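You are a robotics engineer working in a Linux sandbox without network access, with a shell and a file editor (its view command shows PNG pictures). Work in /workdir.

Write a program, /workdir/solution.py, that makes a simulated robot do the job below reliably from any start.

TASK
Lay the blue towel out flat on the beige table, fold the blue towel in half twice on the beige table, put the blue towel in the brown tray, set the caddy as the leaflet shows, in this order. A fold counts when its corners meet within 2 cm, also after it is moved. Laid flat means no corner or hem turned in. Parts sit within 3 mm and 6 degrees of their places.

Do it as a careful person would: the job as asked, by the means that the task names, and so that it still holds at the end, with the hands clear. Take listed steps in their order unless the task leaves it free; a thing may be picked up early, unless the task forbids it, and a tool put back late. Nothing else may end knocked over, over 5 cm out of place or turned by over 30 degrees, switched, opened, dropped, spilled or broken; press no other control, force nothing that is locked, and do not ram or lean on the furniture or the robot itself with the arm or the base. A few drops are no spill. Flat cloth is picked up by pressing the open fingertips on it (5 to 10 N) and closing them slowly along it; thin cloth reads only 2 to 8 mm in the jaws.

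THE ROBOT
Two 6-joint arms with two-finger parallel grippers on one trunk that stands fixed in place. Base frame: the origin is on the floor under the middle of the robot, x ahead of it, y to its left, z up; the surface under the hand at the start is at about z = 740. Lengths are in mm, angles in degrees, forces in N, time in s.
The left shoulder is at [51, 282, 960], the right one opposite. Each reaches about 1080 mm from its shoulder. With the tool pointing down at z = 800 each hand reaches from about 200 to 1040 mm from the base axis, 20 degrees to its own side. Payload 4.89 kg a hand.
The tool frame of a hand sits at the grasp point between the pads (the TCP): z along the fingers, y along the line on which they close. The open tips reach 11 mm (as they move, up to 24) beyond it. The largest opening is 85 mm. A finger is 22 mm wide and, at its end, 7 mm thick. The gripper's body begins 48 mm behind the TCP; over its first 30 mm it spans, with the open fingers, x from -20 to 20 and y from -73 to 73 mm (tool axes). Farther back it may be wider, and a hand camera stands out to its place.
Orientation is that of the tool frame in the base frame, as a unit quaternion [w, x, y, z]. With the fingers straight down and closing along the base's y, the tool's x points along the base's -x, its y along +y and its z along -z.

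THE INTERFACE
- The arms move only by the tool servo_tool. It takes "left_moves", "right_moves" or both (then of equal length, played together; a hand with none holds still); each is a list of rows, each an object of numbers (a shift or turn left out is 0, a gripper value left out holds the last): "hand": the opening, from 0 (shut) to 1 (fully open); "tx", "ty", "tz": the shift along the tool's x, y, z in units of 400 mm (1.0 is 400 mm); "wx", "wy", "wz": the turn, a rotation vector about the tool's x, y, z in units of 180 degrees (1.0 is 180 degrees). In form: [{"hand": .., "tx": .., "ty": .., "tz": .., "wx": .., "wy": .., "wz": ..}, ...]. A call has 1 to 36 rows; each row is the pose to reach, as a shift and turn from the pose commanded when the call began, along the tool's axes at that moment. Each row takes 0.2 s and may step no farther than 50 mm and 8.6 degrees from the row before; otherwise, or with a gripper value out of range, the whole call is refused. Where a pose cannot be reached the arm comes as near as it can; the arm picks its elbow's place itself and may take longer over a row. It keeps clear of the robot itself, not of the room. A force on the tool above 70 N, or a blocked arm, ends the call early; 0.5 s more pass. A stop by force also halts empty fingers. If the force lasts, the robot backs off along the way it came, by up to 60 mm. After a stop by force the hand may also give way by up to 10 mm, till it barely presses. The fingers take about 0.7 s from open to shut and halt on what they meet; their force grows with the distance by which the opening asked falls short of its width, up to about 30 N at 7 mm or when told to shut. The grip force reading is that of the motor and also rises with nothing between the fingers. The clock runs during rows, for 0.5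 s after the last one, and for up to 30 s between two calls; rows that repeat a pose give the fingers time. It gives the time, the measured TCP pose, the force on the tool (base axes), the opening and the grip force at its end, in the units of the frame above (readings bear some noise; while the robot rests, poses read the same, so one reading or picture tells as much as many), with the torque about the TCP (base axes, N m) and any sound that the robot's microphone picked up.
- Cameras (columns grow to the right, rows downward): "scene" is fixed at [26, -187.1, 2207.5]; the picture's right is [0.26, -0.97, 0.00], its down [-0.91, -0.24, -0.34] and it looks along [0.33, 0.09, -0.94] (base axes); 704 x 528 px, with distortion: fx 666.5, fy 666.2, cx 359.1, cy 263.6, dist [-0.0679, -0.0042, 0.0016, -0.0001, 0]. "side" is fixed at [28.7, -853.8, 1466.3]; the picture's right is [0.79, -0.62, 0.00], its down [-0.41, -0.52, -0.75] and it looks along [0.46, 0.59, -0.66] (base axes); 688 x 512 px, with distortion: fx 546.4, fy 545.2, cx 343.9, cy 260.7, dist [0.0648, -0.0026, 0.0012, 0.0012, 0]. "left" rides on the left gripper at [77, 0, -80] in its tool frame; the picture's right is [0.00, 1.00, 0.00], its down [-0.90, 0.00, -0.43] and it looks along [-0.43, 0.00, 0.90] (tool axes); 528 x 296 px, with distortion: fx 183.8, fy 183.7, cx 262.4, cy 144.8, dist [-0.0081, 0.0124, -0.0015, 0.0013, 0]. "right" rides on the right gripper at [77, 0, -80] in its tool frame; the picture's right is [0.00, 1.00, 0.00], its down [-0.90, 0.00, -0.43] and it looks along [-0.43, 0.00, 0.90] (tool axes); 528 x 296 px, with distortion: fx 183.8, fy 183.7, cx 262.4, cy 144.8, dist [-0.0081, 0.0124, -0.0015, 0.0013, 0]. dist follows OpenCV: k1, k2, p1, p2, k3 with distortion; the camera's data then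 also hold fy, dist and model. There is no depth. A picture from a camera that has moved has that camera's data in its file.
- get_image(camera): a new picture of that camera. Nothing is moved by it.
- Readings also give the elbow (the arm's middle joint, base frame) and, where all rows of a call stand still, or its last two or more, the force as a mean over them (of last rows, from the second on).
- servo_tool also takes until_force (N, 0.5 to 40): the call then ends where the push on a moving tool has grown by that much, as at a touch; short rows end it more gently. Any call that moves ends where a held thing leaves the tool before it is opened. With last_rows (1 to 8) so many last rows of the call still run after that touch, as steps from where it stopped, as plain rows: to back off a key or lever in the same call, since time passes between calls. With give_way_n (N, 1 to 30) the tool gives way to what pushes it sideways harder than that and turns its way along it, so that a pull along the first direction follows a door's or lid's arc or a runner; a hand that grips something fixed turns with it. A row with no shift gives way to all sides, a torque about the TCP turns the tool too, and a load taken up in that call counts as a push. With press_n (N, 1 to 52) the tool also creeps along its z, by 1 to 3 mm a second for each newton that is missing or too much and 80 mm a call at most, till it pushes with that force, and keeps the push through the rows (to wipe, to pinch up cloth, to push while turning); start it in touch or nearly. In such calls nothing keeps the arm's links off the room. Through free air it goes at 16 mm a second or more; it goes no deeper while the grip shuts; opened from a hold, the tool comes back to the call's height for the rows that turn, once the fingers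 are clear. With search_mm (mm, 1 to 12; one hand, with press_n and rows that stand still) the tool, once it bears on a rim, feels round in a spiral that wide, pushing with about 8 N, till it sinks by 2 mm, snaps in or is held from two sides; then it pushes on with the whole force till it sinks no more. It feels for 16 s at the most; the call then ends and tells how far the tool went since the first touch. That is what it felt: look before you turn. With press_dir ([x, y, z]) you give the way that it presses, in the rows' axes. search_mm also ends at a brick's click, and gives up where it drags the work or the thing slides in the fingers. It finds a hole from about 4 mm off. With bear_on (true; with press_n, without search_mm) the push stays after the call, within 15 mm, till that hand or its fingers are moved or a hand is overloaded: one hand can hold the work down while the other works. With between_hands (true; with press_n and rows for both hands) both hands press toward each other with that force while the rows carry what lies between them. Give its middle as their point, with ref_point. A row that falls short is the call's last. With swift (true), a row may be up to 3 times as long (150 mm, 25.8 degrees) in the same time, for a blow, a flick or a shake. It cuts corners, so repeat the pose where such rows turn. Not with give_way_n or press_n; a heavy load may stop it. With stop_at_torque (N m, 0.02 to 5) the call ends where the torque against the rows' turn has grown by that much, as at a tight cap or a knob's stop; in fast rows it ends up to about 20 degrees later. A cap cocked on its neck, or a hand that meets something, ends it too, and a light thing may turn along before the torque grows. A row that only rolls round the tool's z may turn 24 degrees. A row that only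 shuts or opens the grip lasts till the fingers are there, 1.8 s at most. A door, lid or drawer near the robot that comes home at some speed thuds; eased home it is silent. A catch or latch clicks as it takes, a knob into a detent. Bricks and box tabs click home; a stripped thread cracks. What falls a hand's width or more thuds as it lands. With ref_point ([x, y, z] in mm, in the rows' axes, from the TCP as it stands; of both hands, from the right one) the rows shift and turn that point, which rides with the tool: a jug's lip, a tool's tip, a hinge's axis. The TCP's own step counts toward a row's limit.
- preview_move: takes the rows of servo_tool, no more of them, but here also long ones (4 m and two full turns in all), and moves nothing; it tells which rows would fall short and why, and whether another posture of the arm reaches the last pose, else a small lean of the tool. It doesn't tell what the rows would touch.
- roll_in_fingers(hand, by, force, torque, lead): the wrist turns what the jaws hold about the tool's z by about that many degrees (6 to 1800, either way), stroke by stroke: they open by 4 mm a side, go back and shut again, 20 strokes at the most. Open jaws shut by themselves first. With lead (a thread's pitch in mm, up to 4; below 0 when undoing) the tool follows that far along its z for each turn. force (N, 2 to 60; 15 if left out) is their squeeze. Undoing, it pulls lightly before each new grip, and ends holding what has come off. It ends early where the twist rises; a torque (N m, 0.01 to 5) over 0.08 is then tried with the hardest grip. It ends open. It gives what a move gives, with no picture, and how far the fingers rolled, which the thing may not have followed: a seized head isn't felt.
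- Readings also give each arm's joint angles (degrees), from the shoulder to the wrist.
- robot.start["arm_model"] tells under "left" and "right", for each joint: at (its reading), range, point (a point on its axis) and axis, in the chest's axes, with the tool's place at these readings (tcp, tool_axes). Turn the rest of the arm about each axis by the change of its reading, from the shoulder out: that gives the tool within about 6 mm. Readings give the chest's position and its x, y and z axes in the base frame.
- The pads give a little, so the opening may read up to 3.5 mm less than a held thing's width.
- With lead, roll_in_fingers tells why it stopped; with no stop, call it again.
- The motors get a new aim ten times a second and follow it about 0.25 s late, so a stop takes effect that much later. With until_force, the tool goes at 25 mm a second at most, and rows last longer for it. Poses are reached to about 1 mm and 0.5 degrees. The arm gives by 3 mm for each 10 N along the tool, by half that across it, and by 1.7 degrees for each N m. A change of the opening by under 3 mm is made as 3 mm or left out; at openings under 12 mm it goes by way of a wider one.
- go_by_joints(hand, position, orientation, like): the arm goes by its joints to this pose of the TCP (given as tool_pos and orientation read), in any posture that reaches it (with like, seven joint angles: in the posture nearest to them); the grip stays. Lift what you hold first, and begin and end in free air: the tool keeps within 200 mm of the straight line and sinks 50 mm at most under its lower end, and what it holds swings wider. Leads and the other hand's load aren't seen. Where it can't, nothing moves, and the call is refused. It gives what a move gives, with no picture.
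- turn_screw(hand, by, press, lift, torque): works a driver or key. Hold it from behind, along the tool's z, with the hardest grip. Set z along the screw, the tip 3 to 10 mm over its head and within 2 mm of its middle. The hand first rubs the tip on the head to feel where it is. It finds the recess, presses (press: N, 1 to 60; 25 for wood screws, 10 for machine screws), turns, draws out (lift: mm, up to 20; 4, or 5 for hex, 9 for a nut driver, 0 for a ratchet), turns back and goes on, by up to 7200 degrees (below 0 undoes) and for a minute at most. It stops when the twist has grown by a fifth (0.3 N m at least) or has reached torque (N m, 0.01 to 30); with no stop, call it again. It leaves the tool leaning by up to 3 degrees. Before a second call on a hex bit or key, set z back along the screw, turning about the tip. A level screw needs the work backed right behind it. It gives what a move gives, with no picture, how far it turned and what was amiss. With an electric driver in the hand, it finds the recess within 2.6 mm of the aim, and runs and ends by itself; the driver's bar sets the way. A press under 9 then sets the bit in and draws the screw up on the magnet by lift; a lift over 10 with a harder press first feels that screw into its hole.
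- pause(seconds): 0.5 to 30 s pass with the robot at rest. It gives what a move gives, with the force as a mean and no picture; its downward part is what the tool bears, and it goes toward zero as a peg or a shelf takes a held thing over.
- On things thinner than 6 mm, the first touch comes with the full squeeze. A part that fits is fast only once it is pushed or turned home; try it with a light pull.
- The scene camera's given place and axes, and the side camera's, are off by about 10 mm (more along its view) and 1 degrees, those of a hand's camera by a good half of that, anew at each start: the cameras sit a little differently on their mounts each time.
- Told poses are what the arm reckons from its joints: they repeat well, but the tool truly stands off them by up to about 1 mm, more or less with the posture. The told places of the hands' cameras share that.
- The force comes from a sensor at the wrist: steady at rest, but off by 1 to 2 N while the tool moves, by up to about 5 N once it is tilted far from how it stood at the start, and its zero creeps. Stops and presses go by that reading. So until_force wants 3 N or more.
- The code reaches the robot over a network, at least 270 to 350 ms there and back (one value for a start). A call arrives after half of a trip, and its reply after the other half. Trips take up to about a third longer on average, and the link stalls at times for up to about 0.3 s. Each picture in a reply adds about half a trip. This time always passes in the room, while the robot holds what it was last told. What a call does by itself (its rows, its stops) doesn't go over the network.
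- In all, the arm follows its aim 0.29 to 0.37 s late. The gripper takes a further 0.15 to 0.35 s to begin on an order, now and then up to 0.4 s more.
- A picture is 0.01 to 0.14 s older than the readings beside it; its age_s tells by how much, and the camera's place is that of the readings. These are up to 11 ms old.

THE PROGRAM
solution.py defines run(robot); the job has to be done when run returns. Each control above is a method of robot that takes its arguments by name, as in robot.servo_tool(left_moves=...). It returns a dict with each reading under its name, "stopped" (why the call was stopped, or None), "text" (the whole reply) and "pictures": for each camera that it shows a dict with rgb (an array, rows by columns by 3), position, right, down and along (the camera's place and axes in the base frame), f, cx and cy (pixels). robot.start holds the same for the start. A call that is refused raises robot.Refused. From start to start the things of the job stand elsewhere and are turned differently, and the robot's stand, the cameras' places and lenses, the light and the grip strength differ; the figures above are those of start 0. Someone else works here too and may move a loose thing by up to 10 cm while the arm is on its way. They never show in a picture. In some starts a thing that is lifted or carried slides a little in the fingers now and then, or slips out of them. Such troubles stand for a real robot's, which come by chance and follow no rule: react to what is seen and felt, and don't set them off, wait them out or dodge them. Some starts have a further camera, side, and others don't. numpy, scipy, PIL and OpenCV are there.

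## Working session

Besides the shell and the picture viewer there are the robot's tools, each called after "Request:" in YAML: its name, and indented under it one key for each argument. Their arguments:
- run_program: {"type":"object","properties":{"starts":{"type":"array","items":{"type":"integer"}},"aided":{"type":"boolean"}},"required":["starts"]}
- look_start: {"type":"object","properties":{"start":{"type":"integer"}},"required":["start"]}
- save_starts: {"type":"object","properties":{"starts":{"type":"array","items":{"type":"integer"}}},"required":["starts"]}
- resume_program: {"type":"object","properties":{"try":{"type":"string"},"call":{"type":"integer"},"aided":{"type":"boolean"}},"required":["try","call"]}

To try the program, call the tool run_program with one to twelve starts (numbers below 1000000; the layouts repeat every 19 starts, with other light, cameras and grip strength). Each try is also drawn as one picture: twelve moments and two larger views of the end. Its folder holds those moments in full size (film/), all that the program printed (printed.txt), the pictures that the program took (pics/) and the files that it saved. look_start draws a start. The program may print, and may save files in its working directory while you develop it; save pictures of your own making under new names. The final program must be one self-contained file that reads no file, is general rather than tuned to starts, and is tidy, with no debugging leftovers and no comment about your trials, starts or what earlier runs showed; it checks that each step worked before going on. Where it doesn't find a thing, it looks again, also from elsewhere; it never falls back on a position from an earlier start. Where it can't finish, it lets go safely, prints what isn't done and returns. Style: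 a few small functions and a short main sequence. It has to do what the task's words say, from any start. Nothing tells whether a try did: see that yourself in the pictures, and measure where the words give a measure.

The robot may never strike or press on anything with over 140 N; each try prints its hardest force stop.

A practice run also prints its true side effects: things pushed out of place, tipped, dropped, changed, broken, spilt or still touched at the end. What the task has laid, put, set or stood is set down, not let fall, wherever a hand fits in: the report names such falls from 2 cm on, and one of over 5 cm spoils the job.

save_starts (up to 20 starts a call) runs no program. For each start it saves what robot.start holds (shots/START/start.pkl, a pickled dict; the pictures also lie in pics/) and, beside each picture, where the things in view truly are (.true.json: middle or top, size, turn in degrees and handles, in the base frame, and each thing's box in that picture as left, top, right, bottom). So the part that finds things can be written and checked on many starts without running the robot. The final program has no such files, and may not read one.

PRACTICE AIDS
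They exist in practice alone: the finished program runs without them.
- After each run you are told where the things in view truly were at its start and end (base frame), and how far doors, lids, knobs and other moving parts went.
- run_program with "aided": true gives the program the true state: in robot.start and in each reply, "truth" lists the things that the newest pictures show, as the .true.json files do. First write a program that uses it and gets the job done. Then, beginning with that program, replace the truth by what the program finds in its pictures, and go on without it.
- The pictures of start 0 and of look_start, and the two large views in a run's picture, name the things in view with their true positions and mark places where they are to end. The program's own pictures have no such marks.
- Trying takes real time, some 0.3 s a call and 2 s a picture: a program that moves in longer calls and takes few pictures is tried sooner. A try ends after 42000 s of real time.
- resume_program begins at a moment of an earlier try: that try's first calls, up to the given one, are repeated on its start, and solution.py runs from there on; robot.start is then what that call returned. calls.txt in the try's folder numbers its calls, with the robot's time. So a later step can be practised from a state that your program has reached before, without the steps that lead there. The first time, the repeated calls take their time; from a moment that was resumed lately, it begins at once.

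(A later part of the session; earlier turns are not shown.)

```bash
cd /workdir && cat src/base.py src/view.py src/shapes.py
```

```text
"""Lay the towel flat, fold it twice, put it in the tray, and set the caddy as its leaflet shows.

The hand cameras find the things by colour and outline. Each step is checked by eye or by feel, and done anew if it failed.
Lengths are in mm and angles in degrees, in the robot's base frame.
"""
import contextlib
import copy
import itertools
import math
from collections import namedtuple

import cv2
import numpy as np
from scipy import ndimage, optimize, spatial
from scipy.spatial.transform import Rotation

HANDS = ("left", "right")
SIDE = {"left": 1, "right": -1}
OTHER = {"left": "right", "right": "left"}
ARM_BASE = {"left": np.array([60.0, 420.0]), "right": np.array([60.0, -420.0])}
UP = np.array([0.0, 0.0, 1.0])
TABLE_Z = 740.0
OPEN = 85.0
NEAREST = 285.0


class Trouble(Exception):
    """A step that could not be done."""


# ---------------------------------------------------------------- geometry

def size(v):
    return float(np.linalg.norm(v))


def unit(v):
    return np.asarray(v, float) / max(size(v), 1e-9)


def at(xy, z):
    return np.array([xy[0], xy[1], z], float)


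def lifted(places, z):
    return np.concatenate([places, np.full_like(places[..., :1], z)], -1)


def heading(v):
    return math.degrees(math.atan2(v[1], v[0]))


def along(angle):
    return np.array([math.cos(math.radians(angle)), math.sin(math.radians(angle))])


def across(v):
    return np.array([-v[1], v[0]])


def wrap(angle, period=360.0):
    return (angle + period / 2) % period - period / 2


def rotation(degrees):
    return Rotation.from_rotvec(np.radians(degrees)).as_matrix()


def tool_axes(yaw, lean):
    """Fingers down, turned by yaw, then swung so that the tips lean along the level vector lean (degrees)."""
    return rotation([lean[1], -lean[0], 0]) @ rotation(UP * yaw) @ np.diag([-1.0, 1.0, -1.0])


def tip_reach(width):
    """How far the fingertips stand beyond the TCP at this opening."""
    return 24.0 - 57.15 + math.sqrt(57.15 ** 2 - (width / 2 - 5.5) ** 2)


def bearing(hand, point):
    return heading(np.asarray(point[:2]) - ARM_BASE[hand])


def distance(hand, point):
    return size(np.asarray(point[:2]) - ARM_BASE[hand])


def reaches(hand, pos, lean):
    """Whether the wrist is then neither too near the arm's base nor too far from the shoulder."""
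    wrist = pos - 242 * tool_axes(0, lean)[:, 2]
    cos, sin = along(lean @ along(bearing(hand, wrist)))
    out = math.sqrt(max(distance(hand, wrist) ** 2 - 127 ** 2, 0)) - 100 * cos
    return distance(hand, wrist) >= NEAREST - 3 and math.hypot(out, wrist[2] - 100 * sin - 960) < 795


def lean_to_reach(hand, pos, lean):
    """The lean nearest to the wished one with which the arm reaches this point."""
    leans = (lean + along(bearing(hand, pos)) * extra for extra in sorted(range(-45, 76), key=abs))
    return next((other for other in leans if reaches(hand, pos, other)), lean)


# ---------------------------------------------------------------- motion

Pose = namedtuple("Pose", "pos yaw lean width", defaults=(None,) * 4)


def upright(place, z, yaw=None, width=None):
    return Pose(at(place, z), yaw, np.zeros(2), width)


class Rig:
    """The robot, moved by poses in the base frame. A pose's fields left as None keep their value."""

    def __init__(self, robot):
        self.robot = robot
        self.state = dict(robot.start)
        self.aim = {h: Pose(yaw=0.0, width=OPEN) for h in HANDS}
        self.aim = {h: self.commanded(h) for h in HANDS}

    def position(self, hand):
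        return np.array(self.state[hand + "_tool_pos"], float)

    def axes(self, hand):
        return Rotation.from_quat(np.roll(self.state[hand + "_orientation"], -1)).as_matrix()

    def width(self, hand):
        return self.state[hand + "_gripper_width"]

    def force(self, hand):
        return np.array(self.state[hand + "_contact_force"], float)

    def commanded(self, hand):
        """The pose that the motors aim at: the measured one, less what the arm gives under load."""
        axes, last = self.axes(hand), self.aim[hand]
        push = axes.T @ self.force(hand)
        give = axes @ (push * (0.15, 0.15, 0.3)) * (size(push) > 3)
        lean = unit(axes[:2, 2]) * math.degrees(math.atan2(size(axes[:2, 2]), -axes[2, 2]))
        yaw = heading(rotation([-lean[1], lean[0], 0]) @ -axes[:, 0])
        return Pose(self.position(hand) - give, last.yaw + wrap(yaw - last.yaw), lean, last.width)

    def legs(self, hand, poses):
        chain = [self.aim[hand]]
        for pose in poses:
            full = Pose(*(old if new is None else np.array(new, float) for old, new in zip(chain[-1], pose)))
            chain.append(full if pose.pos is None else full._replace(lean=lean_to_reach(hand, full.pos, full.lean)))
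        return list(zip(chain, chain[1:]))

    def rows(self, hand, steps):
        origin, axes = self.commanded(hand).pos, self.axes(hand)
        rows = []
        for step in steps:
            shift = axes.T @ (step.pos - origin) / 400
            spin = Rotation.from_matrix(axes.T @ tool_axes(step.yaw, step.lean)).as_rotvec() / math.pi
            values = [*shift, *spin, np.clip(step.width / OPEN, 0, 1)]
            rows.append(dict(zip(("tx", "ty", "tz", "wx", "wy", "wz", "hand"), map(float, values))))
        return rows

    def move(self, paths, speed=210.0, jaw_speed=500.0, hold=0, **options):
        """Take the hands through their lists of poses together. Returns why they fell short, or None."""
        legs = {h: self.legs(h, poses) for h, poses in paths.items()}
        counts = [max(row_count(a, b, speed, jaw_speed) for a, b in group) for group in zip(*legs.values())]
        steps = {h: [Pose(*(x + (y - x) * k / n for x, y in zip(a, b))) for (a, b), n in zip(legs[h], counts) for k in range(1, n + 1)]
                 for h in legs}
        for first in range(0, sum(counts) + hold, 36):
            part = {h: (s + s[-1:] * hold)[first:first + 36] for h, s in steps.items()}
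            try:
                self.state.update(self.robot.servo_tool(**{h + "_moves": self.rows(h, s) for h, s in part.items()}, **options))
            except self.robot.Refused as refusal:
                self.aim.update({h: self.commanded(h) for h in part})
                return f"a move was refused ({refusal})"
            why = self.settle({h: s[-1] for h, s in part.items()}, "press_n" in options)
            if why:
                return why
        return None

    def settle(self, goals, pressed):
        """Note where the hands stand after a call, and tell why if that is not at their goals."""
        why = self.state["stopped"]
        for hand in HANDS:
            goal = self.aim[hand] = goals.get(hand, self.aim[hand])
            true = self.commanded(hand)
            short = size(true.pos - goal.pos) > 7 or size([true.yaw - goal.yaw, *(true.lean - goal.lean)]) > 3
            if short or hand in goals and (pressed or self.state["stopped"]):
                self.aim[hand] = true._replace(yaw=wrap(true.yaw))
            if short and hand in goals and not pressed:
                why = why or f"the {hand} arm fell short"
        return why

    def reach(self, paths, **options):
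        """Move through free air, where falling short is a trouble."""
        why = self.move(paths, **options)
        if why:
            raise Trouble(why)

    def go(self, hand, pos=None, yaw=None, lean=None, width=None, **options):
        return self.move({hand: [Pose(pos, yaw, lean, width)]}, **options)

    def picture(self, camera):
        self.state.update(self.robot.get_image(camera=camera))
        return self.state["pictures"][camera]


def row_count(a, b, speed, jaw_speed):
    swing = size([b.yaw - a.yaw, size(b.lean - a.lean)])
    return max(1, math.ceil(max(size(b.pos - a.pos) / speed, swing / 36, abs(b.width - a.width) / jaw_speed) / 0.2 - 1e-6))


# ---------------------------------------------------------------- pictures

# Colours as log(red / green) and log(blue / green), counted from the table's own beige.
TINTS = [("beige", 0, 0), ("white", -0.055, 0.10), ("white", -0.09, 0.19), ("teal", -0.24, 0.11), ("teal", -0.45, 0.16),
         ("brown", 0.21, -0.14), ("brown", 0.18, 0), ("pink", 0.18, 0.19), ("blue", -0.30, 0.40), ("blue", -0.55, 0.58)]


def tint_and_light(rgb):
    light = np.log(cv2.GaussianBlur(rgb.astype(np.float32), (0, 0), 0.8) + 2)
    return light[..., ::2] - light[..., 1:2], light.max(-1)


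def table_tint(rgb):
    """The tint that a camera gives the table. Of an overview's large, even patches, the table is the yellowest."""
    tint, light = tint_and_light(rgb)
    counts = np.histogram2d(*tint.reshape(-1, 2).T, 100, [(-0.5, 0.5)] * 2, weights=np.exp(light).ravel())[0]
    counts = ndimage.gaussian_filter(counts, 1)
    peaks = np.argwhere((counts == ndimage.maximum_filter(counts, 9)) & (counts > 0.15 * counts.max())) / 100 - 0.495
    return min(peaks, key=lambda peak: 1.6 * abs(peak[0] + 0.45 * peak[1]) + peak[1])


def paint(rgb, beige):
    """A mask for each colour of the job's things. The blur round teal and blue things doesn't count as white."""
    tint, light = tint_and_light(rgb)
    gaps = np.abs(tint - beige).max(-1)
    table = gaps <= max(0.03, np.percentile(gaps, 1))
    tint -= tint[table].mean(0)
    nearest = np.argmin([(tint[..., 0] - a) ** 2 + (tint[..., 1] - b) ** 2 for _, a, b in TINTS], 0)
    shade = light - np.median(light[table])
    masks = {name: np.isin(nearest, [k for k, t in enumerate(TINTS) if t[0] == name]) for name, _, _ in TINTS}
    masks = {name: mask & (shade > (-0.9 if name in ("beige", "white", "pink") else -1.7)) for name, mask in masks.items()}
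    masks["white"] &= ~ndimage.binary_dilation(ndimage.binary_opening(masks["teal"] | masks["blue"]), iterations=3)
    return masks


class Chart:
    """A level square of the room as a picture: rows run along x, columns along y."""

    def __init__(self, centre, half, step):
        self.corner, self.step = np.asarray(centre[:2], float) - half, step
        self.grid = self.place(np.moveaxis(np.indices((int(2 * half / step) + 1,) * 2), 0, -1))

    def place(self, cells):
        return self.corner + np.asarray(cells) * self.step

    def cell(self, places):
        return (np.asarray(places)[..., :2] - self.corner) / self.step

    def read(self, image, places):
        return sample(image, self.cell(places)[..., ::-1])

    def outline(self, mask):
        rims = cv2.findContours(mask.astype(np.uint8), cv2.RETR_EXTERNAL, cv2.CHAIN_APPROX_NONE)[0]
        return self.place(max(rims, key=len)[:, 0, ::-1])


def sample(image, pixels):
    """The image's values at these (column, row) places; 0 outside it."""
    return ndimage.map_coordinates(image, np.moveaxis(pixels, -1, 0)[::-1], output=float, order=1)


class View:
    """A picture with its camera, to go between pixels and the base frame. For a hand's camera, jaws is the opening."""

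    def __init__(self, picture, beige=None, jaws=None):
        self.rgb = picture["rgb"]
        self.beige = table_tint(self.rgb) if beige is None else beige
        self.masks, self.distances = paint(self.rgb, self.beige), {}
        self.clear = np.pad(np.ones(np.subtract(self.rgb.shape[:2], 6), np.float32), 3)
        if jaws is not None:
            finger = int(268 - 0.62 * jaws)
            self.clear[160:, :finger] = self.clear[160:, -finger:] = self.clear[280:] = 0
        self.origin = np.array(picture["position"], float)
        self.axes = Rotation.from_matrix(np.array([picture[k] for k in ("right", "down", "along")]).T).as_matrix()
        self.lens = np.array([[picture["f"], 0, picture["cx"]], [0, picture.get("fy", picture["f"]), picture["cy"]], [0, 0, 1.0]])
        self.dist = np.array(picture.get("dist", np.zeros(5)), float)

    def mounted(self, error):
        """This view with the camera shifted (mm) and turned (degrees) along its own axes."""
        view = copy.copy(self)
        view.origin, view.axes = self.origin + self.axes @ error[:3], self.axes @ rotation(error[3:])
        return view

    def pixels(self, points):
        q = (np.asarray(points, float) - self.origin) @ self.axes
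        depth = np.maximum(q[..., 2], 1e-3)
        x, y = np.clip(q[..., 0] / depth, -1.8, 1.8), np.clip(q[..., 1] / depth, -1.8, 1.8)
        k1, k2, p1, p2, k3 = self.dist
        r2 = x * x + y * y
        radial = 1 + r2 * (k1 + r2 * (k2 + r2 * k3))
        u = x * radial + 2 * p1 * x * y + p2 * (r2 + 2 * x * x)
        v = y * radial + p1 * (r2 + 2 * y * y) + 2 * p2 * x * y
        return np.stack([u, v], -1) * np.diag(self.lens)[:2] + self.lens[:2, 2]

    def rays(self, pixels):
        flat = cv2.undistortPoints(np.asarray(pixels, float).reshape(-1, 1, 2), self.lens, self.dist)[:, 0]
        rays = np.c_[flat, np.ones(len(flat))] @ self.axes.T
        return rays / np.linalg.norm(rays, axis=1, keepdims=True)

    def on_level(self, pixels, z):
        rays = self.rays(pixels)
        return (self.origin + rays * ((z - self.origin[2]) / np.minimum(rays[:, 2:], -0.01)))[:, :2]

    def plan(self, image, chart, z):
        """What this image shows of the chart's places at height z."""
        return sample(image * self.clear, self.pixels(lifted(chart.grid, z)))

    def edges(self, colour):
        """Each pixel's distance from the patches of this colour, below 0 within them."""
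        if colour not in self.distances:
            mask = ndimage.binary_fill_holes(cv2.medianBlur(self.masks[colour].astype(np.uint8), 3))
            signed = np.where(mask, 0.5 - ndimage.distance_transform_edt(mask), ndimage.distance_transform_edt(~mask) - 0.5)
            self.distances[colour] = cv2.GaussianBlur(signed, (0, 0), 0.8)
        return self.distances[colour]


# ---------------------------------------------------------------- rigid things

def ring(length, width, radius, z):
    """A rounded rectangle at height z, its length along x."""
    angles = np.radians(np.arange(4)[:, None] * 90 + np.linspace(0, 90, 9))
    corners = np.array([(1, 1), (-1, 1), (-1, -1), (1, -1)])[:, None] * (length / 2 - radius, width / 2 - radius)
    return lifted((corners + radius * np.stack([np.cos(angles), np.sin(angles)], -1)).reshape(-1, 2), z)


class Shape:
    """A thing's colour and its hull, as rings (length, width, corner radius, height) above its foot."""

    def __init__(self, name, colour, *rings):
        self.name, self.colour = name, colour
        self.points = np.concatenate([ring(*r) for r in rings])
        self.length, self.width, _, self.height = np.max(rings, 0)
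        self.round = self.length == self.width


MUG = Shape("mug", "white", (54, 54, 27, 2), (56, 56, 28, 20), (56, 56, 28, 88))
JAR = Shape("bud jar", "teal", (45, 45, 22.5, 2), (48, 48, 24, 40), (48, 48, 24, 70))
LID = Shape("jar lid", "brown", (48, 48, 24, 7), (48, 48, 24, 12.5), (15, 15, 7.5, 29))
DISH = Shape("soap dish", "white", (85, 55, 17, 4), (88, 58, 19, 22))
SOAP = Shape("soap", "pink", (63, 33, 12, 0), (73, 43, 18, 7), (73, 43, 18, 20), (63, 33, 12, 24))
CADDY = Shape("caddy", "brown", (234, 110, 1, 0), (234, 110, 1, 18))
TRAY = Shape("tray", "brown", (310, 220, 10, 5), (310, 220, 10, 35))
MUG_SEAT, JAR_SEAT, DISH_SEAT = 77.5, 0.0, -77.0
RIM = 100


def posed(points, pose, foot):
    cos, sin = along(pose[2])
    return points @ np.array([[cos, sin, 0], [-sin, cos, 0], [0, 0, 1]]) + at(pose, foot)


def silhouette(view, shape, pose, foot):
    """The points of a shape that make its outline in this view, as far as the view is clear."""
    pixels = view.pixels(posed(shape.points, pose, foot))
    hull = cv2.convexHull(pixels.astype(np.float32), returnPoints=False)[:, 0]
    hull = np.r_[hull, hull[0]]
    run = np.r_[0, np.cumsum(np.linalg.norm(np.diff(pixels[hull], axis=0), axis=1))]
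    points = np.stack([np.interp(np.linspace(0, run[-1], RIM, endpoint=False), run, c) for c in shape.points[hull].T], -1)
    return points[sample(view.clear, view.pixels(posed(points, pose, foot))) > 0.99]


def misfit(view, shape, points, pose, foot):
    """By how many pixels these outline points miss the edge of the thing's colour; pose[3] allows for blur."""
    return sample(view.edges(shape.colour), view.pixels(posed(points, pose, foot))) - pose[3]


def best_fit(residuals_for, values):
    """Robust least squares from coarse to fine; the outlines are renewed for each round."""
    for scale in (4.0, 1.5, 0.7):
        values = optimize.least_squares(residuals_for(values), values, loss="cauchy", f_scale=scale, max_nfev=25, xtol=1e-5).x
    return values


def fit(view, shape, guess, foot):
    """The pose (x, y, turn) near the guess that suits the picture best, and the blur that goes with it."""
    def residuals_for(start):
        points = silhouette(view, shape, start, foot)
        return lambda pose: np.r_[(pose - [*start[:3], 0]) * (0.02, 0.02, 0.02, 0.8), misfit(view, shape, points, pose, foot)]
    return best_fit(residuals_for, np.array([*guess[:3], 0.0]))


def agreement(view, shape, pose, foot):
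    """The share of the thing's outline that the view bears out."""
    gaps = misfit(view, shape, silhouette(view, shape, pose, foot), pose, foot)
    inside = covered(view, shape, pose, foot) * view.clear > 0
    likely = abs(pose[3]) < 2.5 and np.sum(view.masks[shape.colour] & inside) > 0.25 * inside.sum()
    return np.sum(np.abs(gaps) < 1.2) / RIM * likely


def covered(view, shape, pose, foot):
    """The pixels that a thing would cover."""
    hull = cv2.convexHull(view.pixels(posed(shape.points, pose, foot)).round().astype(np.int32))
    return cv2.fillConvexPoly(np.zeros(view.clear.shape, np.uint8), hull, 1)


def blobs(view, shape, foot):
    """Rough poses of the patches that have the thing's colour and about its size."""
    labels = ndimage.label(view.edges(shape.colour) < -1)[0]
    for label in np.flatnonzero(np.bincount(labels.ravel())[1:] > 30) + 1:
        pixels = np.argwhere(labels == label)[:, ::-1]
        middle, sides, turn = cv2.minAreaRect(view.on_level(pixels, foot + shape.height / 2).astype(np.float32))
        guess = np.array([*middle, turn + 90 * (sides[0] < sides[1])])
        if 0.4 < len(pixels) / (covered(view, shape, guess, foot).sum() + 1) < 1.6:
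            yield guess


def spot(views, shape, near, within, foot=TABLE_Z, least=0.65):
    """Search views for a thing near a pose. Returns its pose, or None."""
    poses = [fit(view, shape, guess, foot) for view in views for guess in [near, *blobs(view, shape, foot)]
             if size(guess[:2] - near[:2]) < within]
    shares = [sorted(agreement(view, shape, pose, foot) for view in views)[-3:] for pose in poses]
    best = np.argmax(np.sum(shares, 1))
    spot.share = shares[best]
    if max(shares[best]) < least:
        return None
    return at(poses[best], near[2] + wrap(poses[best][2] - near[2], 180))


def is_gone(view, shape, pose, foot):
    """Whether bare table shows where the thing should be."""
    inside = cv2.erode(covered(view, shape, pose, foot), np.ones((5, 5))) * view.clear > 0
    return np.sum(inside & view.masks["beige"]) > 0.2 * inside.sum()


def facing_the_mug(view, caddy):
    """The caddy's pose with its x toward the mug's recess: the rims of the recesses are dark."""
    def rim_light(pose):
        rim = ring(DISH.width, DISH.length, 19, CADDY.height) + (DISH_SEAT, 0, 0)
        light = view.rgb.mean(-1)
        return np.mean(sample(ndimage.grey_opening(-light, 9) + light, view.pixels(posed(rim, pose, TABLE_Z))))
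    return min((caddy, caddy + (0, 0, 180)), key=rim_light)


def mount_error(views, shape, guess):
    """How a hand camera truly sits: the shift and turn with which all its views agree on a thing. None if they don't."""
    def residuals_for(start):
        rims = [silhouette(view.mounted(start[:6]), shape, start[6:], TABLE_Z) for view in views]
        return lambda x: np.concatenate([x[:6] / (6, 6, 6, 0.6, 0.6, 0.6), (x - start) * 0.02] + [
            misfit(view.mounted(x[:6]), shape, rim, x[6:], TABLE_Z) for view, rim in zip(views, rims)])
    values = best_fit(residuals_for, np.r_[np.zeros(6), guess, 0])
    mount_error.info = np.mean(np.abs(residuals_for(values)(values)) < 1), values[9]
    return values[:6] if np.mean(np.abs(residuals_for(values)(values)) < 1) > 0.8 else None
```

```bash
cd /workdir && cat src/room.py src/cloth.py
```

```text
# ---------------------------------------------------------------- the room

TRAVEL_Z = 900.0
TABLE_LENGTH, TOWEL_WIDTH, TOWEL_LENGTH = 1290.0, 270.0, 455.0
PARTS = (MUG, JAR, LID, DISH, SOAP)


def in_reach(hand, place, least=360, most=780):
    return ARM_BASE[hand] + along(bearing(hand, place)) * np.clip(distance(hand, place), least, most)


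def table_corners(view):
    """The least and the greatest x and y of the table top in a view."""
    chart = Chart((700, 0), 1100, 5.0)
    top = ndimage.binary_opening(view.plan(view.masks["beige"], chart, TABLE_Z) > 0.5, iterations=4)
    labels = ndimage.label(ndimage.binary_dilation(top, iterations=10))[0]
    if top.sum() < 4000:
        raise Trouble("the table is not in view")
    return np.percentile(chart.grid[top & (labels == np.bincount(labels[top]).argmax())], [0.3, 99.7], axis=0)


class Room:
    """The robot and what it has found out about the table."""

    def __init__(self, robot):
        self.rig = Rig(robot)
        self.mounts = {hand: np.zeros(6) for hand in HANDS}
        self.poses, self.feet = {}, dict.fromkeys((CADDY, TRAY, *PARTS), TABLE_Z)
        self.table = self.zone = self.open_corner = None
        self.beige, self.shunned, self.sag = {}, [], 0.0

    def look(self, hand):
        view = View(self.rig.picture(hand), self.beige.get(hand), self.rig.width(hand))
        self.beige[hand] = view.beige
        return view.mounted(self.mounts[hand])

    def travel(self, hand, place, z, yaw=None, width=None):
        """Take an empty hand over the things on the table to a new place."""
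        here = self.rig.aim[hand].pos
        path = [Pose(at(here, TRAVEL_Z))] * int(here[2] < TRAVEL_Z - 10)
        path += [upright(place, max(z, TRAVEL_Z), yaw, width)] + [upright(place, z)] * int(z < TRAVEL_Z)
        self.rig.reach({hand: path}, hold=1)

    def look_from(self, hand, place, z, yaw=0.0):
        self.travel(hand, place, z, yaw, OPEN)
        return self.look(hand)

    def nearer_hand(self, *places):
        return min(HANDS, key=lambda hand: max(distance(hand, place) for place in places))

    def post(self, hand):
        """Where a hand overlooks its own side of the table."""
        return in_reach(hand, (self.table[0, 0] + 170, self.table[:, 1].mean() + SIDE[hand] * 380))

    def stand_by(self, hand):
        """Take a hand out of the other one's way."""
        place = in_reach(hand, (430, self.table[:, 1].mean() + SIDE[hand] * 530), 330)
        if size(self.rig.aim[hand].pos - at(place, 1050)) > 20:
            self.travel(hand, place, 1050, 0.0)

    def overviews(self, hand):
        """Views of this hand's side of the table, from one place after another."""
        for shift, yaw in (((0, 0), 0), ((60, 210), 0), ((-40, -150), -30), ((100, -260), 0), ((40, 60), 30)):
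            yield self.look_from(hand, in_reach(hand, self.post(hand) + np.multiply(shift, (1, SIDE[hand]))), 1100, yaw * SIDE[hand])

    def search(self, hand, shape):
        """Look for a thing all over the table."""
        views = []
        for view in self.overviews(hand):
            views.append(view)
            least = 0.85 if shape in PARTS and len(views) < 4 else 0.55
            pose = spot(views, shape, self.poses.get(shape, at(self.post(hand), 0)), 700, self.feet[shape], least)
            if pose is not None:
                return pose
        raise Trouble(f"the {shape.name} is not to be found")

    def locate(self, hand, shape, yaw, z=TRAVEL_Z):
        """Find a thing's exact pose from above it, and search for it if it is no longer there."""
        for _ in range(4):
            old = self.poses[shape]
            pose = spot([self.look_from(hand, old, z, yaw)], shape, old, 160, self.feet[shape])
            self.poses[shape] = self.search(hand, shape) if pose is None else pose
            if pose is not None and size(pose[:2] - old[:2]) < 25:
                return pose
        raise Trouble(f"the {shape.name} is not clearly seen")

    def calibrate(self, hand, shape, z):
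        """Find a thing and, by looking at it from all round, how the hand's camera sits."""
        for _ in range(3):
            pose = self.poses[shape] = self.search(hand, shape)
            views = [self.look(hand)]
            for yaw, rise, lean in ((-70, 0, 0), (-25, 110, 18), (20, 0, 0), (75, 50, 0)):
                place = pose[:2] + along(yaw) * (20 - 5 * lean)
                self.rig.move({hand: [Pose(at(place, z + rise), yaw, along(yaw) * lean)]}, hold=1)
                views.append(self.look(hand))
            error = mount_error(views, shape, pose)
            if error is not None:
                self.mounts[hand] = error
                return [view.mounted(error) for view in views]
        raise Trouble(f"the {hand} camera's views of the {shape.name} disagree")


def footprint(room, shape):
    return posed(shape.points, room.poses[shape], 0)[:, :2]


def gap_to(room, shape, place):
    """How far a place is from a thing; below 0 within it."""
    return -cv2.pointPolygonTest(cv2.convexHull(footprint(room, shape).astype(np.float32)), tuple(map(float, place)), True)


def back_limit(room):
    """The x beyond which the hands might meet the leaflet, which stands behind the caddy."""
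    return footprint(room, CADDY)[:, 0].max()


def survey(room):
    """Find the table and everything on it, and choose where the towel is to lie."""
    room.table = table_corners(View(room.rig.picture("scene")))
    room.rig.move({hand: [Pose(at(room.rig.aim[hand].pos, 1100)), upright(room.post(hand), 1100)] for hand in HANDS})
    views = room.calibrate("right", TRAY, 990)
    room.poses[TRAY] = spot(views, TRAY, room.poses[TRAY], 50, least=0)
    room.stand_by("right")
    views = room.calibrate("left", CADDY, 910)
    room.poses[CADDY] = facing_the_mug(views[3], spot(views, CADDY, room.poses[CADDY], 50, least=0))
    views += itertools.islice(room.overviews("left"), 3)
    for shape in PARTS:
        pose = spot(views, shape, at(room.post("left"), 0), 600)
        room.poses[shape] = room.search("left", shape) if pose is None else pose
    edge = table_corners(room.look_from("left", in_reach("left", room.post("left") - (110, 60)), 1100))
    room.table[0], room.table[1, 1] = (edge[0, 0], edge[1, 1] - TABLE_LENGTH), edge[1, 1]
    room.zone = towel_zone(room)


def nearest_x(y, half):
    """How near to the robot both hands get, fingers down, this far to either side of y."""
    return max(ARM_BASE[h][0] + math.sqrt(max(NEAREST ** 2 - (y + SIDE[h] * half - ARM_BASE[h][1]) ** 2, 0)) for h in HANDS)


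def towel_zone(room):
    """The middle of the flat towel: between tray and caddy, and as near the robot as the arms can work."""
    y = (footprint(room, TRAY)[:, 1].max() + footprint(room, CADDY)[:, 1].min()) / 2 + 8
    return np.array([max(room.table[0, 0] + 45, nearest_x(y, 200) - 30) + TOWEL_WIDTH / 2, y])


# ---------------------------------------------------------------- seeing the towel

# A pointed place of the towel's outline: where it is, which way the cloth lies, and the share of cloth around it.
Tip = namedtuple("Tip", "place inward share")


class Cloth:
    """The towel on the table, as one view shows it."""

    def __init__(self, room, view, z=TABLE_Z + 4):
        self.view, self.z, self.chart = view, z, Chart(room.zone, 620, 2.0)
        on_table = np.all((self.chart.grid > room.table[0] - 60) & (self.chart.grid < room.table[1] - 10), -1)
        labels = ndimage.label((view.plan(view.masks["blue"], self.chart, z) > 0.5) & on_table)[0]
        if np.count_nonzero(labels) < 300:
            raise Trouble("the towel is not in view")
        self.mask = ndimage.binary_fill_holes(labels == np.bincount(labels[labels > 0]).argmax())
        self.points, self.outline = self.chart.grid[self.mask], self.chart.outline(self.mask)
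        self.margin = ndimage.distance_transform_edt(view.plan(view.clear, self.chart, z) > 0.99) * self.chart.step
        self.whole = self.margin[self.mask].min() > 22
        self.middle = (self.points.min(0) + self.points.max(0)) / 2
        self.spread = len(self.points) * self.chart.step ** 2 / (TOWEL_WIDTH * TOWEL_LENGTH)

    def tips(self, bluntest=0.38):
        disc = cv2.getStructuringElement(cv2.MORPH_ELLIPSE, (27, 27))
        shares = self.chart.read(cv2.filter2D(self.mask.astype(float), -1, disc / disc.sum()), self.outline)
        shares += np.arange(len(shares)) * 1e-9
        pointed = (shares == ndimage.minimum_filter1d(shares, 41, mode="wrap")) & (shares < bluntest)
        pointed &= self.chart.read(self.margin, self.outline) > 20
        return [Tip(place, unit(self.points[np.linalg.norm(self.points - place, axis=1) < 50].mean(0) - place), share)
                for place, share in zip(self.outline[pointed], shares[pointed])]

    def tip_near(self, place):
        """The tip nearest to a place, or else the nearest place of the outline."""
        for places in ([tip.place for tip in self.tips(0.41)], self.outline):
            nearest = min(places, key=lambda other: size(other - place), default=place + 99)
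            if size(nearest - place) < 35:
                return nearest
        raise Trouble("the towel is no longer where it was")

    def box(self):
        """The corners of the least rectangle round the towel (near and far, each right and left) and its sides."""
        box = cv2.minAreaRect(self.outline.astype(np.float32))
        corners = cv2.boxPoints(box)
        right, left = (pair[pair[:, 0].argsort()] for pair in corners[corners[:, 1].argsort()].reshape(2, 2, 2))
        return np.stack([right, left], 1), np.sort(box[1]) + self.chart.step

    def fill(self):
        """The share of its box that the towel covers."""
        return self.spread * TOWEL_WIDTH * TOWEL_LENGTH / self.box()[1].prod()

    def corner(self, place, inwards):
        """The square corner that just holds the layers near a place; inwards are the two ways along its sides."""
        rim = self.outline[np.linalg.norm(self.outline - place, axis=1) < 45]
        if len(rim) < 15:
            raise Trouble("the towel shows no corner where one should be")
        return np.linalg.solve(inwards, np.percentile(rim @ np.transpose(inwards), 4, axis=0))

    def corners(self):
        """The towel's own corners, in the order of its box's."""
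        box = self.box()[0]
        return np.array([[self.corner(box[i, k], sides_from(box, i, k)) for k in (0, 1)] for i in (0, 1)])

    def edge_share(self, a, b):
        """How much of the way between two places shows a hem, as outline or as a dark line."""
        light = np.log(cv2.GaussianBlur(self.view.rgb[..., 2].astype(np.float32), (0, 0), 0.7) + 2)
        dark = self.view.plan(ndimage.grey_closing(light, 7) - light, self.chart, self.z)
        rim = ndimage.binary_dilation(self.mask, iterations=2) & ~ndimage.binary_erosion(self.mask, iterations=2)
        line = np.maximum(ndimage.maximum_filter(np.clip(dark / 0.15, 0, 1), 3) * self.mask, rim)
        s, offsets = np.linspace(0.05, 0.95, 60)[:, None, None], np.arange(-40, 41, 2.0)[:, None]
        total = np.zeros(len(offsets))
        for row in self.chart.read(line, a + (b - a) * s + across(unit(b - a)) * offsets):
            total = ndimage.maximum_filter1d(total, 3) + row
        return total.max() / len(s)


def sides_from(corners, i, k):
    """The ways from one corner along the towel's length and along its width."""
    return np.array([unit(corners[i, 1 - k] - corners[i, k]), unit(corners[1 - i, k] - corners[i, k])])


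def lookout(hand, place, z):
    """A place for the hand to look straight down from: as near this one as it reaches, else toward its own side."""
    places = np.linspace(place, (place[0] - 160, ARM_BASE[hand][1]), 13)
    return next((other for other in places if reaches(hand, at(other, z), np.zeros(2))), place)


def see_towel(room, place, z, thickness=4):
    """Look at the whole towel from above, with the other hand out of the way."""
    hand, cloth = room.nearer_hand(place), None
    room.stand_by(OTHER[hand])
    for height in (z, z + 80, 1200, 1260):
        with contextlib.suppress(Trouble):
            cloth = Cloth(room, room.look_from(hand, lookout(hand, place, height), height), TABLE_Z + thickness)
            if cloth.whole:
                break
            place = cloth.middle
    if cloth is None:
        raise Trouble("the towel is not to be found")
    return cloth


def lies_flat(cloth):
    """Whether the towel shows its full size, with all four corners and no hem turned in."""
    gaps = [min((size(tip.place - corner) for tip in cloth.tips(0.40)), default=np.inf) for corner in cloth.box()[0].reshape(4, 2)]
    print("FLAT?", cloth.box()[1], "%.3f" % cloth.spread, np.round(gaps), [round(t.share, 2) for t in cloth.tips(0.42)])
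    return cloth.spread > 0.985 and max(gaps) < 22
```

```bash
cd /workdir && cat src/towel.py; cat rp.py; cat an2.py; cat hv.py; ls runs; ls runs/034* | head -30
```

```text
# ---------------------------------------------------------------- handling the towel

# How far inside the cloth's edge the inner finger stands for lifting, and the outer one outside it.
LIFT_DEPTH, OVERREACH = 42.0, 13.0
LAY_Z = TABLE_Z + 34
LAYER, MAX_TILT = 3.3, 24.0
# No new attempt with the towel is begun after so many seconds.
PATIENCE = 3000.0


def has_cloth(rig, hand):
    return rig.aim[hand].width < 1 and rig.width(hand) > 1.5


def haul(rig, paths, speed=150, **options):
    """Move hands that hold the towel through their lists of poses."""
    why = rig.move(paths, speed=speed, **options)
    if not all(has_cloth(rig, hand) for hand in paths):
        raise Trouble("the towel slipped out of the fingers")
    if why and "until_force" not in options:
        raise Trouble(why)


def clearance(room, place):
    """How far a place is from the tray's wall, from the other things and from the table's front edge."""
    return min(abs(gap_to(room, TRAY, place) + 4) - 4, place[0] - room.table[0, 0] + 10,
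               *(gap_to(room, shape, place) for shape in (CADDY, *PARTS)))


def has_room(room, place, inward):
    """Whether the fingers get down on both sides of this place of the towel's edge."""
    return min(clearance(room, place + inward * depth) for depth in np.linspace(-OVERREACH - 4, LIFT_DEPTH + 4, 4)) > 13


def can_pinch(room, hand, tip):
    """Whether a tip lies free, is reached with the fingers about upright, and hasn't been tried in vain."""
    swerve = lean_to_reach(hand, at(tip.place + tip.inward * 20, TABLE_Z + 20), tip.inward * 3) - tip.inward * 3
    tried = any(size(tip.place - place) < 25 for place in room.shunned)
    return has_room(room, tip.place, tip.inward) and abs(swerve @ tip.inward) < 5 and size(swerve) < 15 and not tried


def pinch_yaw(inward, turn=0.0):
    """The yaw with which the jaws close along a direction, and which allows a later turn."""
    return min(wrap(heading(inward) + np.array([90, -90])), key=lambda yaw: max(abs(yaw), abs(yaw + turn)))


def fingertip_at(hand, point, side, width, lean):
    """The pose that has the tip of the finger on this side at a point, with the fingers leaning so if they can."""
    def tcp(lean):
        return point - rotation([lean[1], -lean[0], 0]) @ at(side * width / 2, -tip_reach(width))
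    lean = lean_to_reach(hand, tcp(lean), lean)
    return Pose(tcp(lean), None, lean, width)


def astride(hand, place, inward, width, thickness):
    """The pose with the inner fingertip on a place of the cloth, and the outer one on the table beside it."""
    tilt = inward * min(math.degrees(thickness / (width + 7)), MAX_TILT)
    return fingertip_at(hand, at(place, TABLE_Z + thickness), inward, width, tilt)


def gather(rig, hand, first, *rest):
    """Press the open fingertips on the cloth at the first pose, and close them through the others."""
    rig.reach({hand: [first._replace(pos=at(first.pos, 850)), Pose(first.pos + UP * 32)]})
    rig.go(hand, first.pos - UP * 12, speed=50, until_force=4)
    say(rig, "touch %.1f" % (rig.position(hand)[2] - first.pos[2]), [hand])
    rest = [pose._replace(pos=pose.pos + rig.aim[hand].pos - first.pos) for pose in rest]
    rig.move({hand: [*rest, Pose(width=0)]}, speed=22, press_n=7)
    rig.go(hand, rig.position(hand) + UP * 12, speed=60)
    say(rig, "shut", [hand])
    if has_cloth(rig, hand) and rig.state[hand + "_grasp_force"] < 12:
        rig.move({hand: [Pose(width=3.3), Pose(width=0)]})
        say(rig, "again", [hand])
    peek(rig, "shut", hand)
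    return has_cloth(rig, hand)


def grasp_cloth(rig, hand, edge, inward, depth, layers=1):
    """Stand the fingertips astride the cloth's edge, and draw the outer one up to the inner one."""
    widths = np.linspace(depth + OVERREACH, 6 + 6 * layers, 4)
    return gather(rig, hand, *(astride(hand, edge + inward * depth, inward, width, layers * LAYER) for width in widths))


def pinch(room, hand, place, inward, yaw=None, depth=LIFT_DEPTH, layers=1, find=None):
    """Look closely at the towel's edge, and pinch it at the tip there, or at the place that find picks."""
    if not has_room(room, place, inward):
        raise Trouble("there is no room for the fingers at the towel's edge")
    for _ in range(3):
        cloth = Cloth(room, room.look_from(hand, place, TRAVEL_Z, pinch_yaw(inward) if yaw is None else yaw), TABLE_Z + layers * LAYER)
        place = find(cloth) if find else cloth.tip_near(place)
        if grasp_cloth(room.rig, hand, place, inward, depth, layers):
            return place
        let_go(room.rig, {hand: -inward / 2})
        layers += layers < 1
    room.shunned.append(place)
    raise Trouble("the fingers catch no cloth")


def let_go(rig, strokes):
    """Open the hands and stroke what they held outward, so that it falls flat."""
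    rig.move({hand: [Pose(width=max(30, rig.width(hand) + 22))] for hand in strokes}, hold=1)
    rig.move({hand: [upright(rig.aim[hand].pos[:2] + way * 40, rig.aim[hand].pos[2] + rise) for rise in (12, 90)]
              for hand, way in strokes.items()}, speed=120)


def draw(room, hand, way):
    """Hoist the towel in one hand, and draw it along the table toward that hand's side through a list of (y, z)."""
    here = room.rig.aim[hand].pos
    lane = [upright(in_reach(hand, room.zone + (-45, SIDE[hand] * y), 300, 960), z, 0) for y, z in way]
    haul(room.rig, {hand: [upright(here, max(here[2], 900)), *lane]}, speed=180)


def lay_down(room, hand):
    """Lay the towel that hangs from one hand lengthwise on the table."""
    room.stand_by(OTHER[hand])
    draw(room, hand, ((-100, 1200), (-230, 1280), (-215, 1170), (0, 1075), (140, 950), (205, LAY_Z + 35)))
    let_go(room.rig, {hand: np.zeros(2)})


def put_down(room, trouble):
    """After a mishap: bring what the hands still hold back to the table, and take them away."""
    rig = room.rig
    print(f"Beginning again with the towel, as {trouble}.")
    for hand in sorted(HANDS, key=lambda hand: rig.aim[hand].pos[2]):
        if has_cloth(rig, hand) and rig.aim[hand].pos[2] > 850 and not has_cloth(rig, OTHER[hand]):
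            with contextlib.suppress(Trouble):
                lay_down(room, hand)
        rig.go(hand, width=max(50, rig.width(hand)), hold=2)
    for hand in HANDS:
        with contextlib.suppress(Trouble):
            room.stand_by(hand)


def abreast(middle, span, way, yaws):
    """Paths for both hands, a span apart to either side of a middle, through a list of (x shift, z)."""
    return {hand: [upright(middle + (x, SIDE[hand] * span / 2), z, yaws[hand]) for x, z in way] for hand in HANDS}


def stretch(room, yaws):
    """Raise the towel between both hands and draw it taut. Returns the hands' span."""
    rig = room.rig
    haul(rig, {hand: [upright(rig.aim[hand].pos, max(rig.aim[hand].pos[2], 850))] for hand in HANDS})
    haul(rig, abreast(room.zone, 350, [(0, 1060)], yaws))
    haul(rig, abreast(room.zone, 560, [(0, 1060)], yaws), until_force=3)
    say(rig, "taut %.0f" % size(rig.position("left") - rig.position("right")))
    peek(rig, "taut")
    return size(rig.position("left") - rig.position("right"))


def lay_out(room, yaws, way=1):
    """Lay the towel down from both hands: flat if they hold a long hem, else doubled, with its corners showing."""
    span = stretch(room, yaws)
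    room.shunned.clear()
    if -115 < span - TOWEL_LENGTH < -15:
        path = [(min(way * x, 175), z) for x, z in ((-205, 1022), (-105, 972), (75, 800), (110, LAY_Z))]
        haul(room.rig, abreast(room.zone, span - 14, path, yaws))
        let_go(room.rig, {hand: unit((way, SIDE[hand] * 0.8)) for hand in HANDS})
    else:
        middle, span = room.zone + (0, 32), min(span - 40, 415)
        near = max(-110, nearest_x(middle[1], span / 2) + 25 - middle[0])
        haul(room.rig, abreast(middle, span, [(130, 1040), (100, 950), (near + 25, 810), (near, LAY_Z + 5)], yaws))
        let_go(room.rig, {hand: along(SIDE[hand] * 90) for hand in HANDS})


def take_any_tip(room, hand, cloth, open_corner):
    """Pinch the towel at the top layers' corner if it is folded, else at a sharp tip, else where it is broadest."""
    tips = [tip for tip in cloth.tips() if can_pinch(room, hand, tip) and tip.place[0] < back_limit(room)]
    peeled = [tip for tip in tips if open_corner is not None and size(tip.place - open_corner) < 60]
    if tips:
        tip = min(peeled or tips, key=lambda tip: tip.share + SIDE[hand] * tip.place[1] / 2000)
        print("TIP", "peel" * bool(peeled), tip, len(tips))
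        pinch(room, hand, tip.place, tip.inward, layers=-(cloth.spread < 0.4) if peeled else 1)
        return
    depth = ndimage.distance_transform_edt(cloth.mask)[cloth.mask] * cloth.chart.step
    _, place = max(zip(depth[::20], cloth.points[::20]), key=lambda pair: min(pair[0], clearance(room, pair[1]) - 30))
    room.travel(hand, place, TRAVEL_Z, 0)
    if not grasp_cloth(room.rig, hand, place - (0, 14), along(90), LIFT_DEPTH):
        raise Trouble("the fingers catch no cloth")


def lay_from_tip(room, cloth, open_corner):
    """Trail the towel from one hand and take its hindmost corner with the other. Returns whether both laid it down."""
    holder = room.nearer_hand(room.zone)
    taker, side = OTHER[holder], SIDE[holder]
    take_any_tip(room, holder, cloth, open_corner)
    room.shunned.clear()
    draw(room, holder, ((-190, 1150), (-230, 1310), (-215, 1275), (255, 1085)))
    peek(room.rig, "trailed")
    trailed = Cloth(room, room.look_from(taker, room.zone + (-45, -side * 100), 950))
    tip = min(trailed.tips(), key=lambda tip: side * tip.place[1], default=None)
    print("TRAILING", tip, tip and size(tip.place - room.rig.position(holder)[:2]))
    if tip is None or size(tip.place - room.rig.position(holder)[:2]) < 210:
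        lay_down(room, holder)
        return False
    pinch(room, taker, tip.place, tip.inward)
    lay_out(room, dict.fromkeys(HANDS, 0))
    return True


def long_hem(room, cloth, doubled, open_corner):
    """The two corners, right and left, of a long hem that lies on top; None if there is none to take."""
    hems = []
    for right, left in itertools.combinations(sorted(cloth.tips(0.41), key=lambda tip: tip.place[1]), 2):
        hem = left.place - right.place
        slant = abs(heading(hem) - 90)
        opens = open_corner is not None and min(size(tip.place - open_corner) for tip in (right, left)) < 60
        if -65 < size(hem) - TOWEL_LENGTH < 25 and slant < 60 and (cloth.spread > 0.75 or doubled and slant > 19 or opens):
            shown = cloth.edge_share(right.place, left.place)
            print("HEM", right, left, round(size(hem)), round(slant), round(shown, 2), can_pinch(room, "right", right), can_pinch(room, "left", left))
            if shown > 0.5 and can_pinch(room, "right", right) and can_pinch(room, "left", left):
                merit = shown - abs(size(hem) - TOWEL_LENGTH) / 300 - right.share - left.share
                hems.append((merit, {"right": right, "left": left}))
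    return max(hems, key=lambda hem: hem[0], default=(0, None))[1]


def lay_from_hem(room, cloth, hem, layers):
    """Lift the towel by the corners of a long hem, and draw it out flat behind them."""
    edge = hem["left"].place - hem["right"].place
    turn = 90 - heading(edge)
    for hand in HANDS:
        pinch(room, hand, hem[hand].place, hem[hand].inward, pinch_yaw(hem[hand].inward, turn), layers=layers)
    way = np.sign((cloth.points.mean(0) - hem["left"].place) @ across(edge))
    lay_out(room, {hand: room.rig.aim[hand].yaw + turn for hand in HANDS}, way)


def lay_flat(room):
    """Spread the towel till it is seen to lie flat and free. Returns its corners."""
    doubled = False
    for _ in range(25):
        if room.rig.state["time"] > PATIENCE:
            raise Trouble("the towel has taken too long")
        open_corner, room.open_corner = room.open_corner, None
        try:
            cloth = see_towel(room, room.zone, 1120)
            if lies_flat(cloth) and min(clearance(room, corner) for corner in cloth.corners().reshape(4, 2)) > 3:
                return cloth.corners()
            hem, doubled = long_hem(room, cloth, doubled, open_corner), False
            if hem:
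                lay_from_hem(room, cloth, hem, int(open_corner is None))
            else:
                doubled = lay_from_tip(room, cloth, open_corner)
        except Trouble as trouble:
            put_down(room, trouble)
    raise Trouble("the towel could not be laid flat")
from labc import *
import os,types
for f in ('towel','fold'): exec(open('/workdir/src/%s.py'%f).read())
def names(run): return [os.path.basename(f)[:-4] for f in sorted(glob.glob(f'/workdir/runs/{run}/pics/*.png'),key=lambda f:int(os.path.basename(f).split('_')[0])) if not os.path.basename(f).startswith('000')]
def pic(run,name):
    if not isinstance(name,str): name=next(n for n in names(run) if int(n.split('_')[0])==name)
    p=json.load(open(f'/workdir/runs/{run}/pics/{name}.json')); p['rgb']=cv2.imread(f'/workdir/runs/{run}/pics/{name}.png')[...,::-1].copy(); p['cam']=name.split('_')[1]; return p
def tcp(p):
    X=np.array(p['right']); Z=np.array(p['along'])*0.902-np.array(p['down'])*0.431; x=-np.array(p['along'])*0.431-np.array(p['down'])*0.902
    return np.array(p['position'])-77*x+80*Z, heading(-x)
def setup(run):
    f=f'/workdir/runs/{run}/setup.pkl'
    if os.path.exists(f): return pickle.load(open(f,'rb'))
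    k=int(run.split('start')[1])%19; o={}
    for hand,sh,tag in (('right',TRAY,'tray'),('left',CADDY,'caddy')):
        ns=[n for n in names(run) if n.endswith(hand)][:6]; b=table_tint(pic(run,ns[0])['rgb'])
        vs=[View(pic(run,n),b,85) for n in ns]; tc=np.array(TR[k]['towel tray']['centre'][:2])+(160,380)
        g=np.array([*(tc+(-160,-380)),0.]) if sh is TRAY else np.array([*(tc+(-40,365)),90.])
        o[hand]=(b,mount_error(vs[1:],sh,spot(vs[:1],sh,g,100,least=0)))
    o['table']=np.array([tc-(355,645),tc+(355,645)]); pickle.dump(o,open(f,'wb')); return o
def view(run,name,jaws=85):
    p=pic(run,name); b,m=setup(run)[p['cam']]; v=View(p,b,jaws).mounted(m); v.tcp,v.yaw=tcp(p); return v
def calls(run): return [(int(w[0]),float(w[1]),w[3]) for w in (l.split() for l in open(f'/workdir/runs/{run}/calls.txt')) if w[0].isdigit()]
from rp import *
def share(v,pose,tol=3.0):
    p=np.r_[pose[:3],0]; g=np.abs(misfit(v,CADDY,silhouette(v,CADDY,p,740),p,740)); return np.mean(g<tol) if len(g) else 0
R={}
def add(nm,v,cad):
    ac=np.r_[across(along(cad[2])),0]; al=np.r_[along(cad[2]),0]
    R.setdefault(nm,[]).append([share(v,cad+d) for d in (0*ac,ac,-ac,2*ac,-2*ac,5*ac,-5*ac,20*ac,-20*ac,20*al,-20*al,np.array([0,0,6.]))])
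for k in range(114,126):
    run='034_start%d'%k; ns=names(run); tc=setup(run)['table'].mean(0); cad=np.array([*(tc+(-40,365)),90.])
    last=max(i for i,n in enumerate(ns) if n.endswith('right')) if k!=118 else len(ns)-30
    for n in ns[last+1:]:
        if not n.endswith('left'): continue
        t,y=tcp(pic(run,n))
        if abs(t[2]-940)<3 and size(t[:2]-cad[:2])<20 and abs(y)<2:
            v=view(run,n); p=spot([v],CADDY,cad,160); cad=p if p is not None else cad
        elif t[2]<895 and size((t[:2]-cad[:2])*(2,0.5))<62 and (abs(y-cad[2])<2 or abs(y+90-cad[2])<2):
            nm='dish' if abs(y)<20 else {854:'mug',842:'jar',886:'lid'}.get(min((854,842,886,827),key=lambda z:abs(z-t[2])),'soap')
            add(nm,view(run,n,{'mug':56,'jar':48,'lid':15,'dish':4,'soap':73}[nm]),cad)
print('      0   +1  -1  +2  -2  +5  -5  +20 -20 al+ al- turn')
for nm,r in R.items(): print(nm,len(r),'\n min',np.min(r,0),'\n max',np.max(r,0))
from lab import *
def things(st):
    t=st.get('truth'); t=t.get('things',t) if isinstance(t,dict) else t
    return {a['name']:a for a in t or []}
N={'mug':('tooth mug',77.5),'bud jar':('bud jar',0),'jar lid':('jar lid',0),'soap dish':('guest soap dish',-77),'soap':('pink guest soap',-77)}
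A={k:[] for k in N}
for d in sorted(r for g in sys.argv[1].split(',') for r in glob.glob('runs/'+g)):
    L=open(d+'/log.txt').read().split('\n')
    for i,l in enumerate(L):
        if l.startswith('LOOK') and 'caddystands' in l:
            nm=next(k for k in N if L[i-1].startswith('CARRY '+k+' [') or L[i-2].startswith('CARRY '+k+' [') or L[i-3].startswith('CARRY '+k+' [')) if any(x.startswith('CARRY') for x in L[i-3:i]) else None
            if not nm: continue
            s=pickle.load(open('%s/s%03d_caddystands.pkl'%(d,int(l.split()[1])),'rb')); T=things(s['state'])
            if N[nm][0] not in T or 'basin caddy' not in T: continue
            c=T['basin caddy']; way=along(c['yaw']+180); p=np.array(T[N[nm][0]]['centre'][:2])
            est=s['poses']['caddy'][0]
            off=p-(np.array(c['centre'][:2])+along(est[2])*N[nm][1]); tcp=np.array(s['state']['left_tool_pos'][:2])
            down=next((x.split()[1] for x in L[i:i+4] if x.startswith('down')),None)
            A[nm].append((d[5:],off.round(1),(est[:2]-c['centre'][:2]).round(1),(p-tcp).round(1),down))
for k in A:
    print(k,'mean off',np.mean([a[1] for a in A[k]],0).round(2),np.std([a[1] for a in A[k]],0).round(2),'caddy est-true',np.mean([a[2] for a in A[k]],0).round(2),'part-tcp',np.mean([a[3] for a in A[k]],0).round(2))
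    for a in A[k]:
        if a[4] is None or abs(float(a[4]))>3: print('    ',*a)
002_start8
003_start10
004_start10
004_start11
004_start15
004_start2
005_start10
005_start18
005_start2
005_start3
005_start4
005_start5
006_start1
006_start2
006_start3
006_start4
007_start12
007_start2
007_start4
007_start8
008_start2
009_start1
009_start12
009_start14
009_start15
009_start16
009_start18
009_start4
009_start5
009_start8
009_start9
010_start14
010_start17
010_start18
011_start14
011_start17
011_start18
011_start5
012_start10
012_start12
012_start2
012_start4
012_start7
012_start8
013_start21
013_start23
013_start26
013_start27
013_start29
013_start31
014_start27
015_start29
016_start23
017_start27
018_start29
019_start23
020_start29
021_start29
022_start29
023_start23
024_start23
025_start23
026_start23
027_start38
027_start39
027_start41
027_start42
027_start43
027_start45
027_start46
027_start49
027_start50
027_start52
027_start53
027_start56
028_start57
028_start58
028_start59
028_start60
028_start61
028_start62
028_start64
028_start65
028_start67
028_start68
028_start69
028_start75
029_start76
029_start77
029_start78
029_start79
029_start80
029_start81
029_start83
029_start84
029_start86
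029_start87
029_start88
029_start94
030_start101
030_start103
030_start104
030_start107
030_start108
030_start109
030_start110
030_start111
030_start112
030_start113
030_start96
030_start99
034_start114
034_start115
034_start116
034_start117
034_start118
034_start119
034_start120
034_start121
034_start122
034_start123
034_start124
034_start125
runs/034_start114:
calls.txt
film
film.png
pics
printed.txt
setup.pkl
solution.py

runs/034_start115:
calls.txt
film
film.png
pics
printed.txt
setup.pkl
solution.py

runs/034_start116:
calls.txt
film
film.png
pics
printed.txt
setup.pkl
solution.py

runs/034_start117:
calls.txt
film
```

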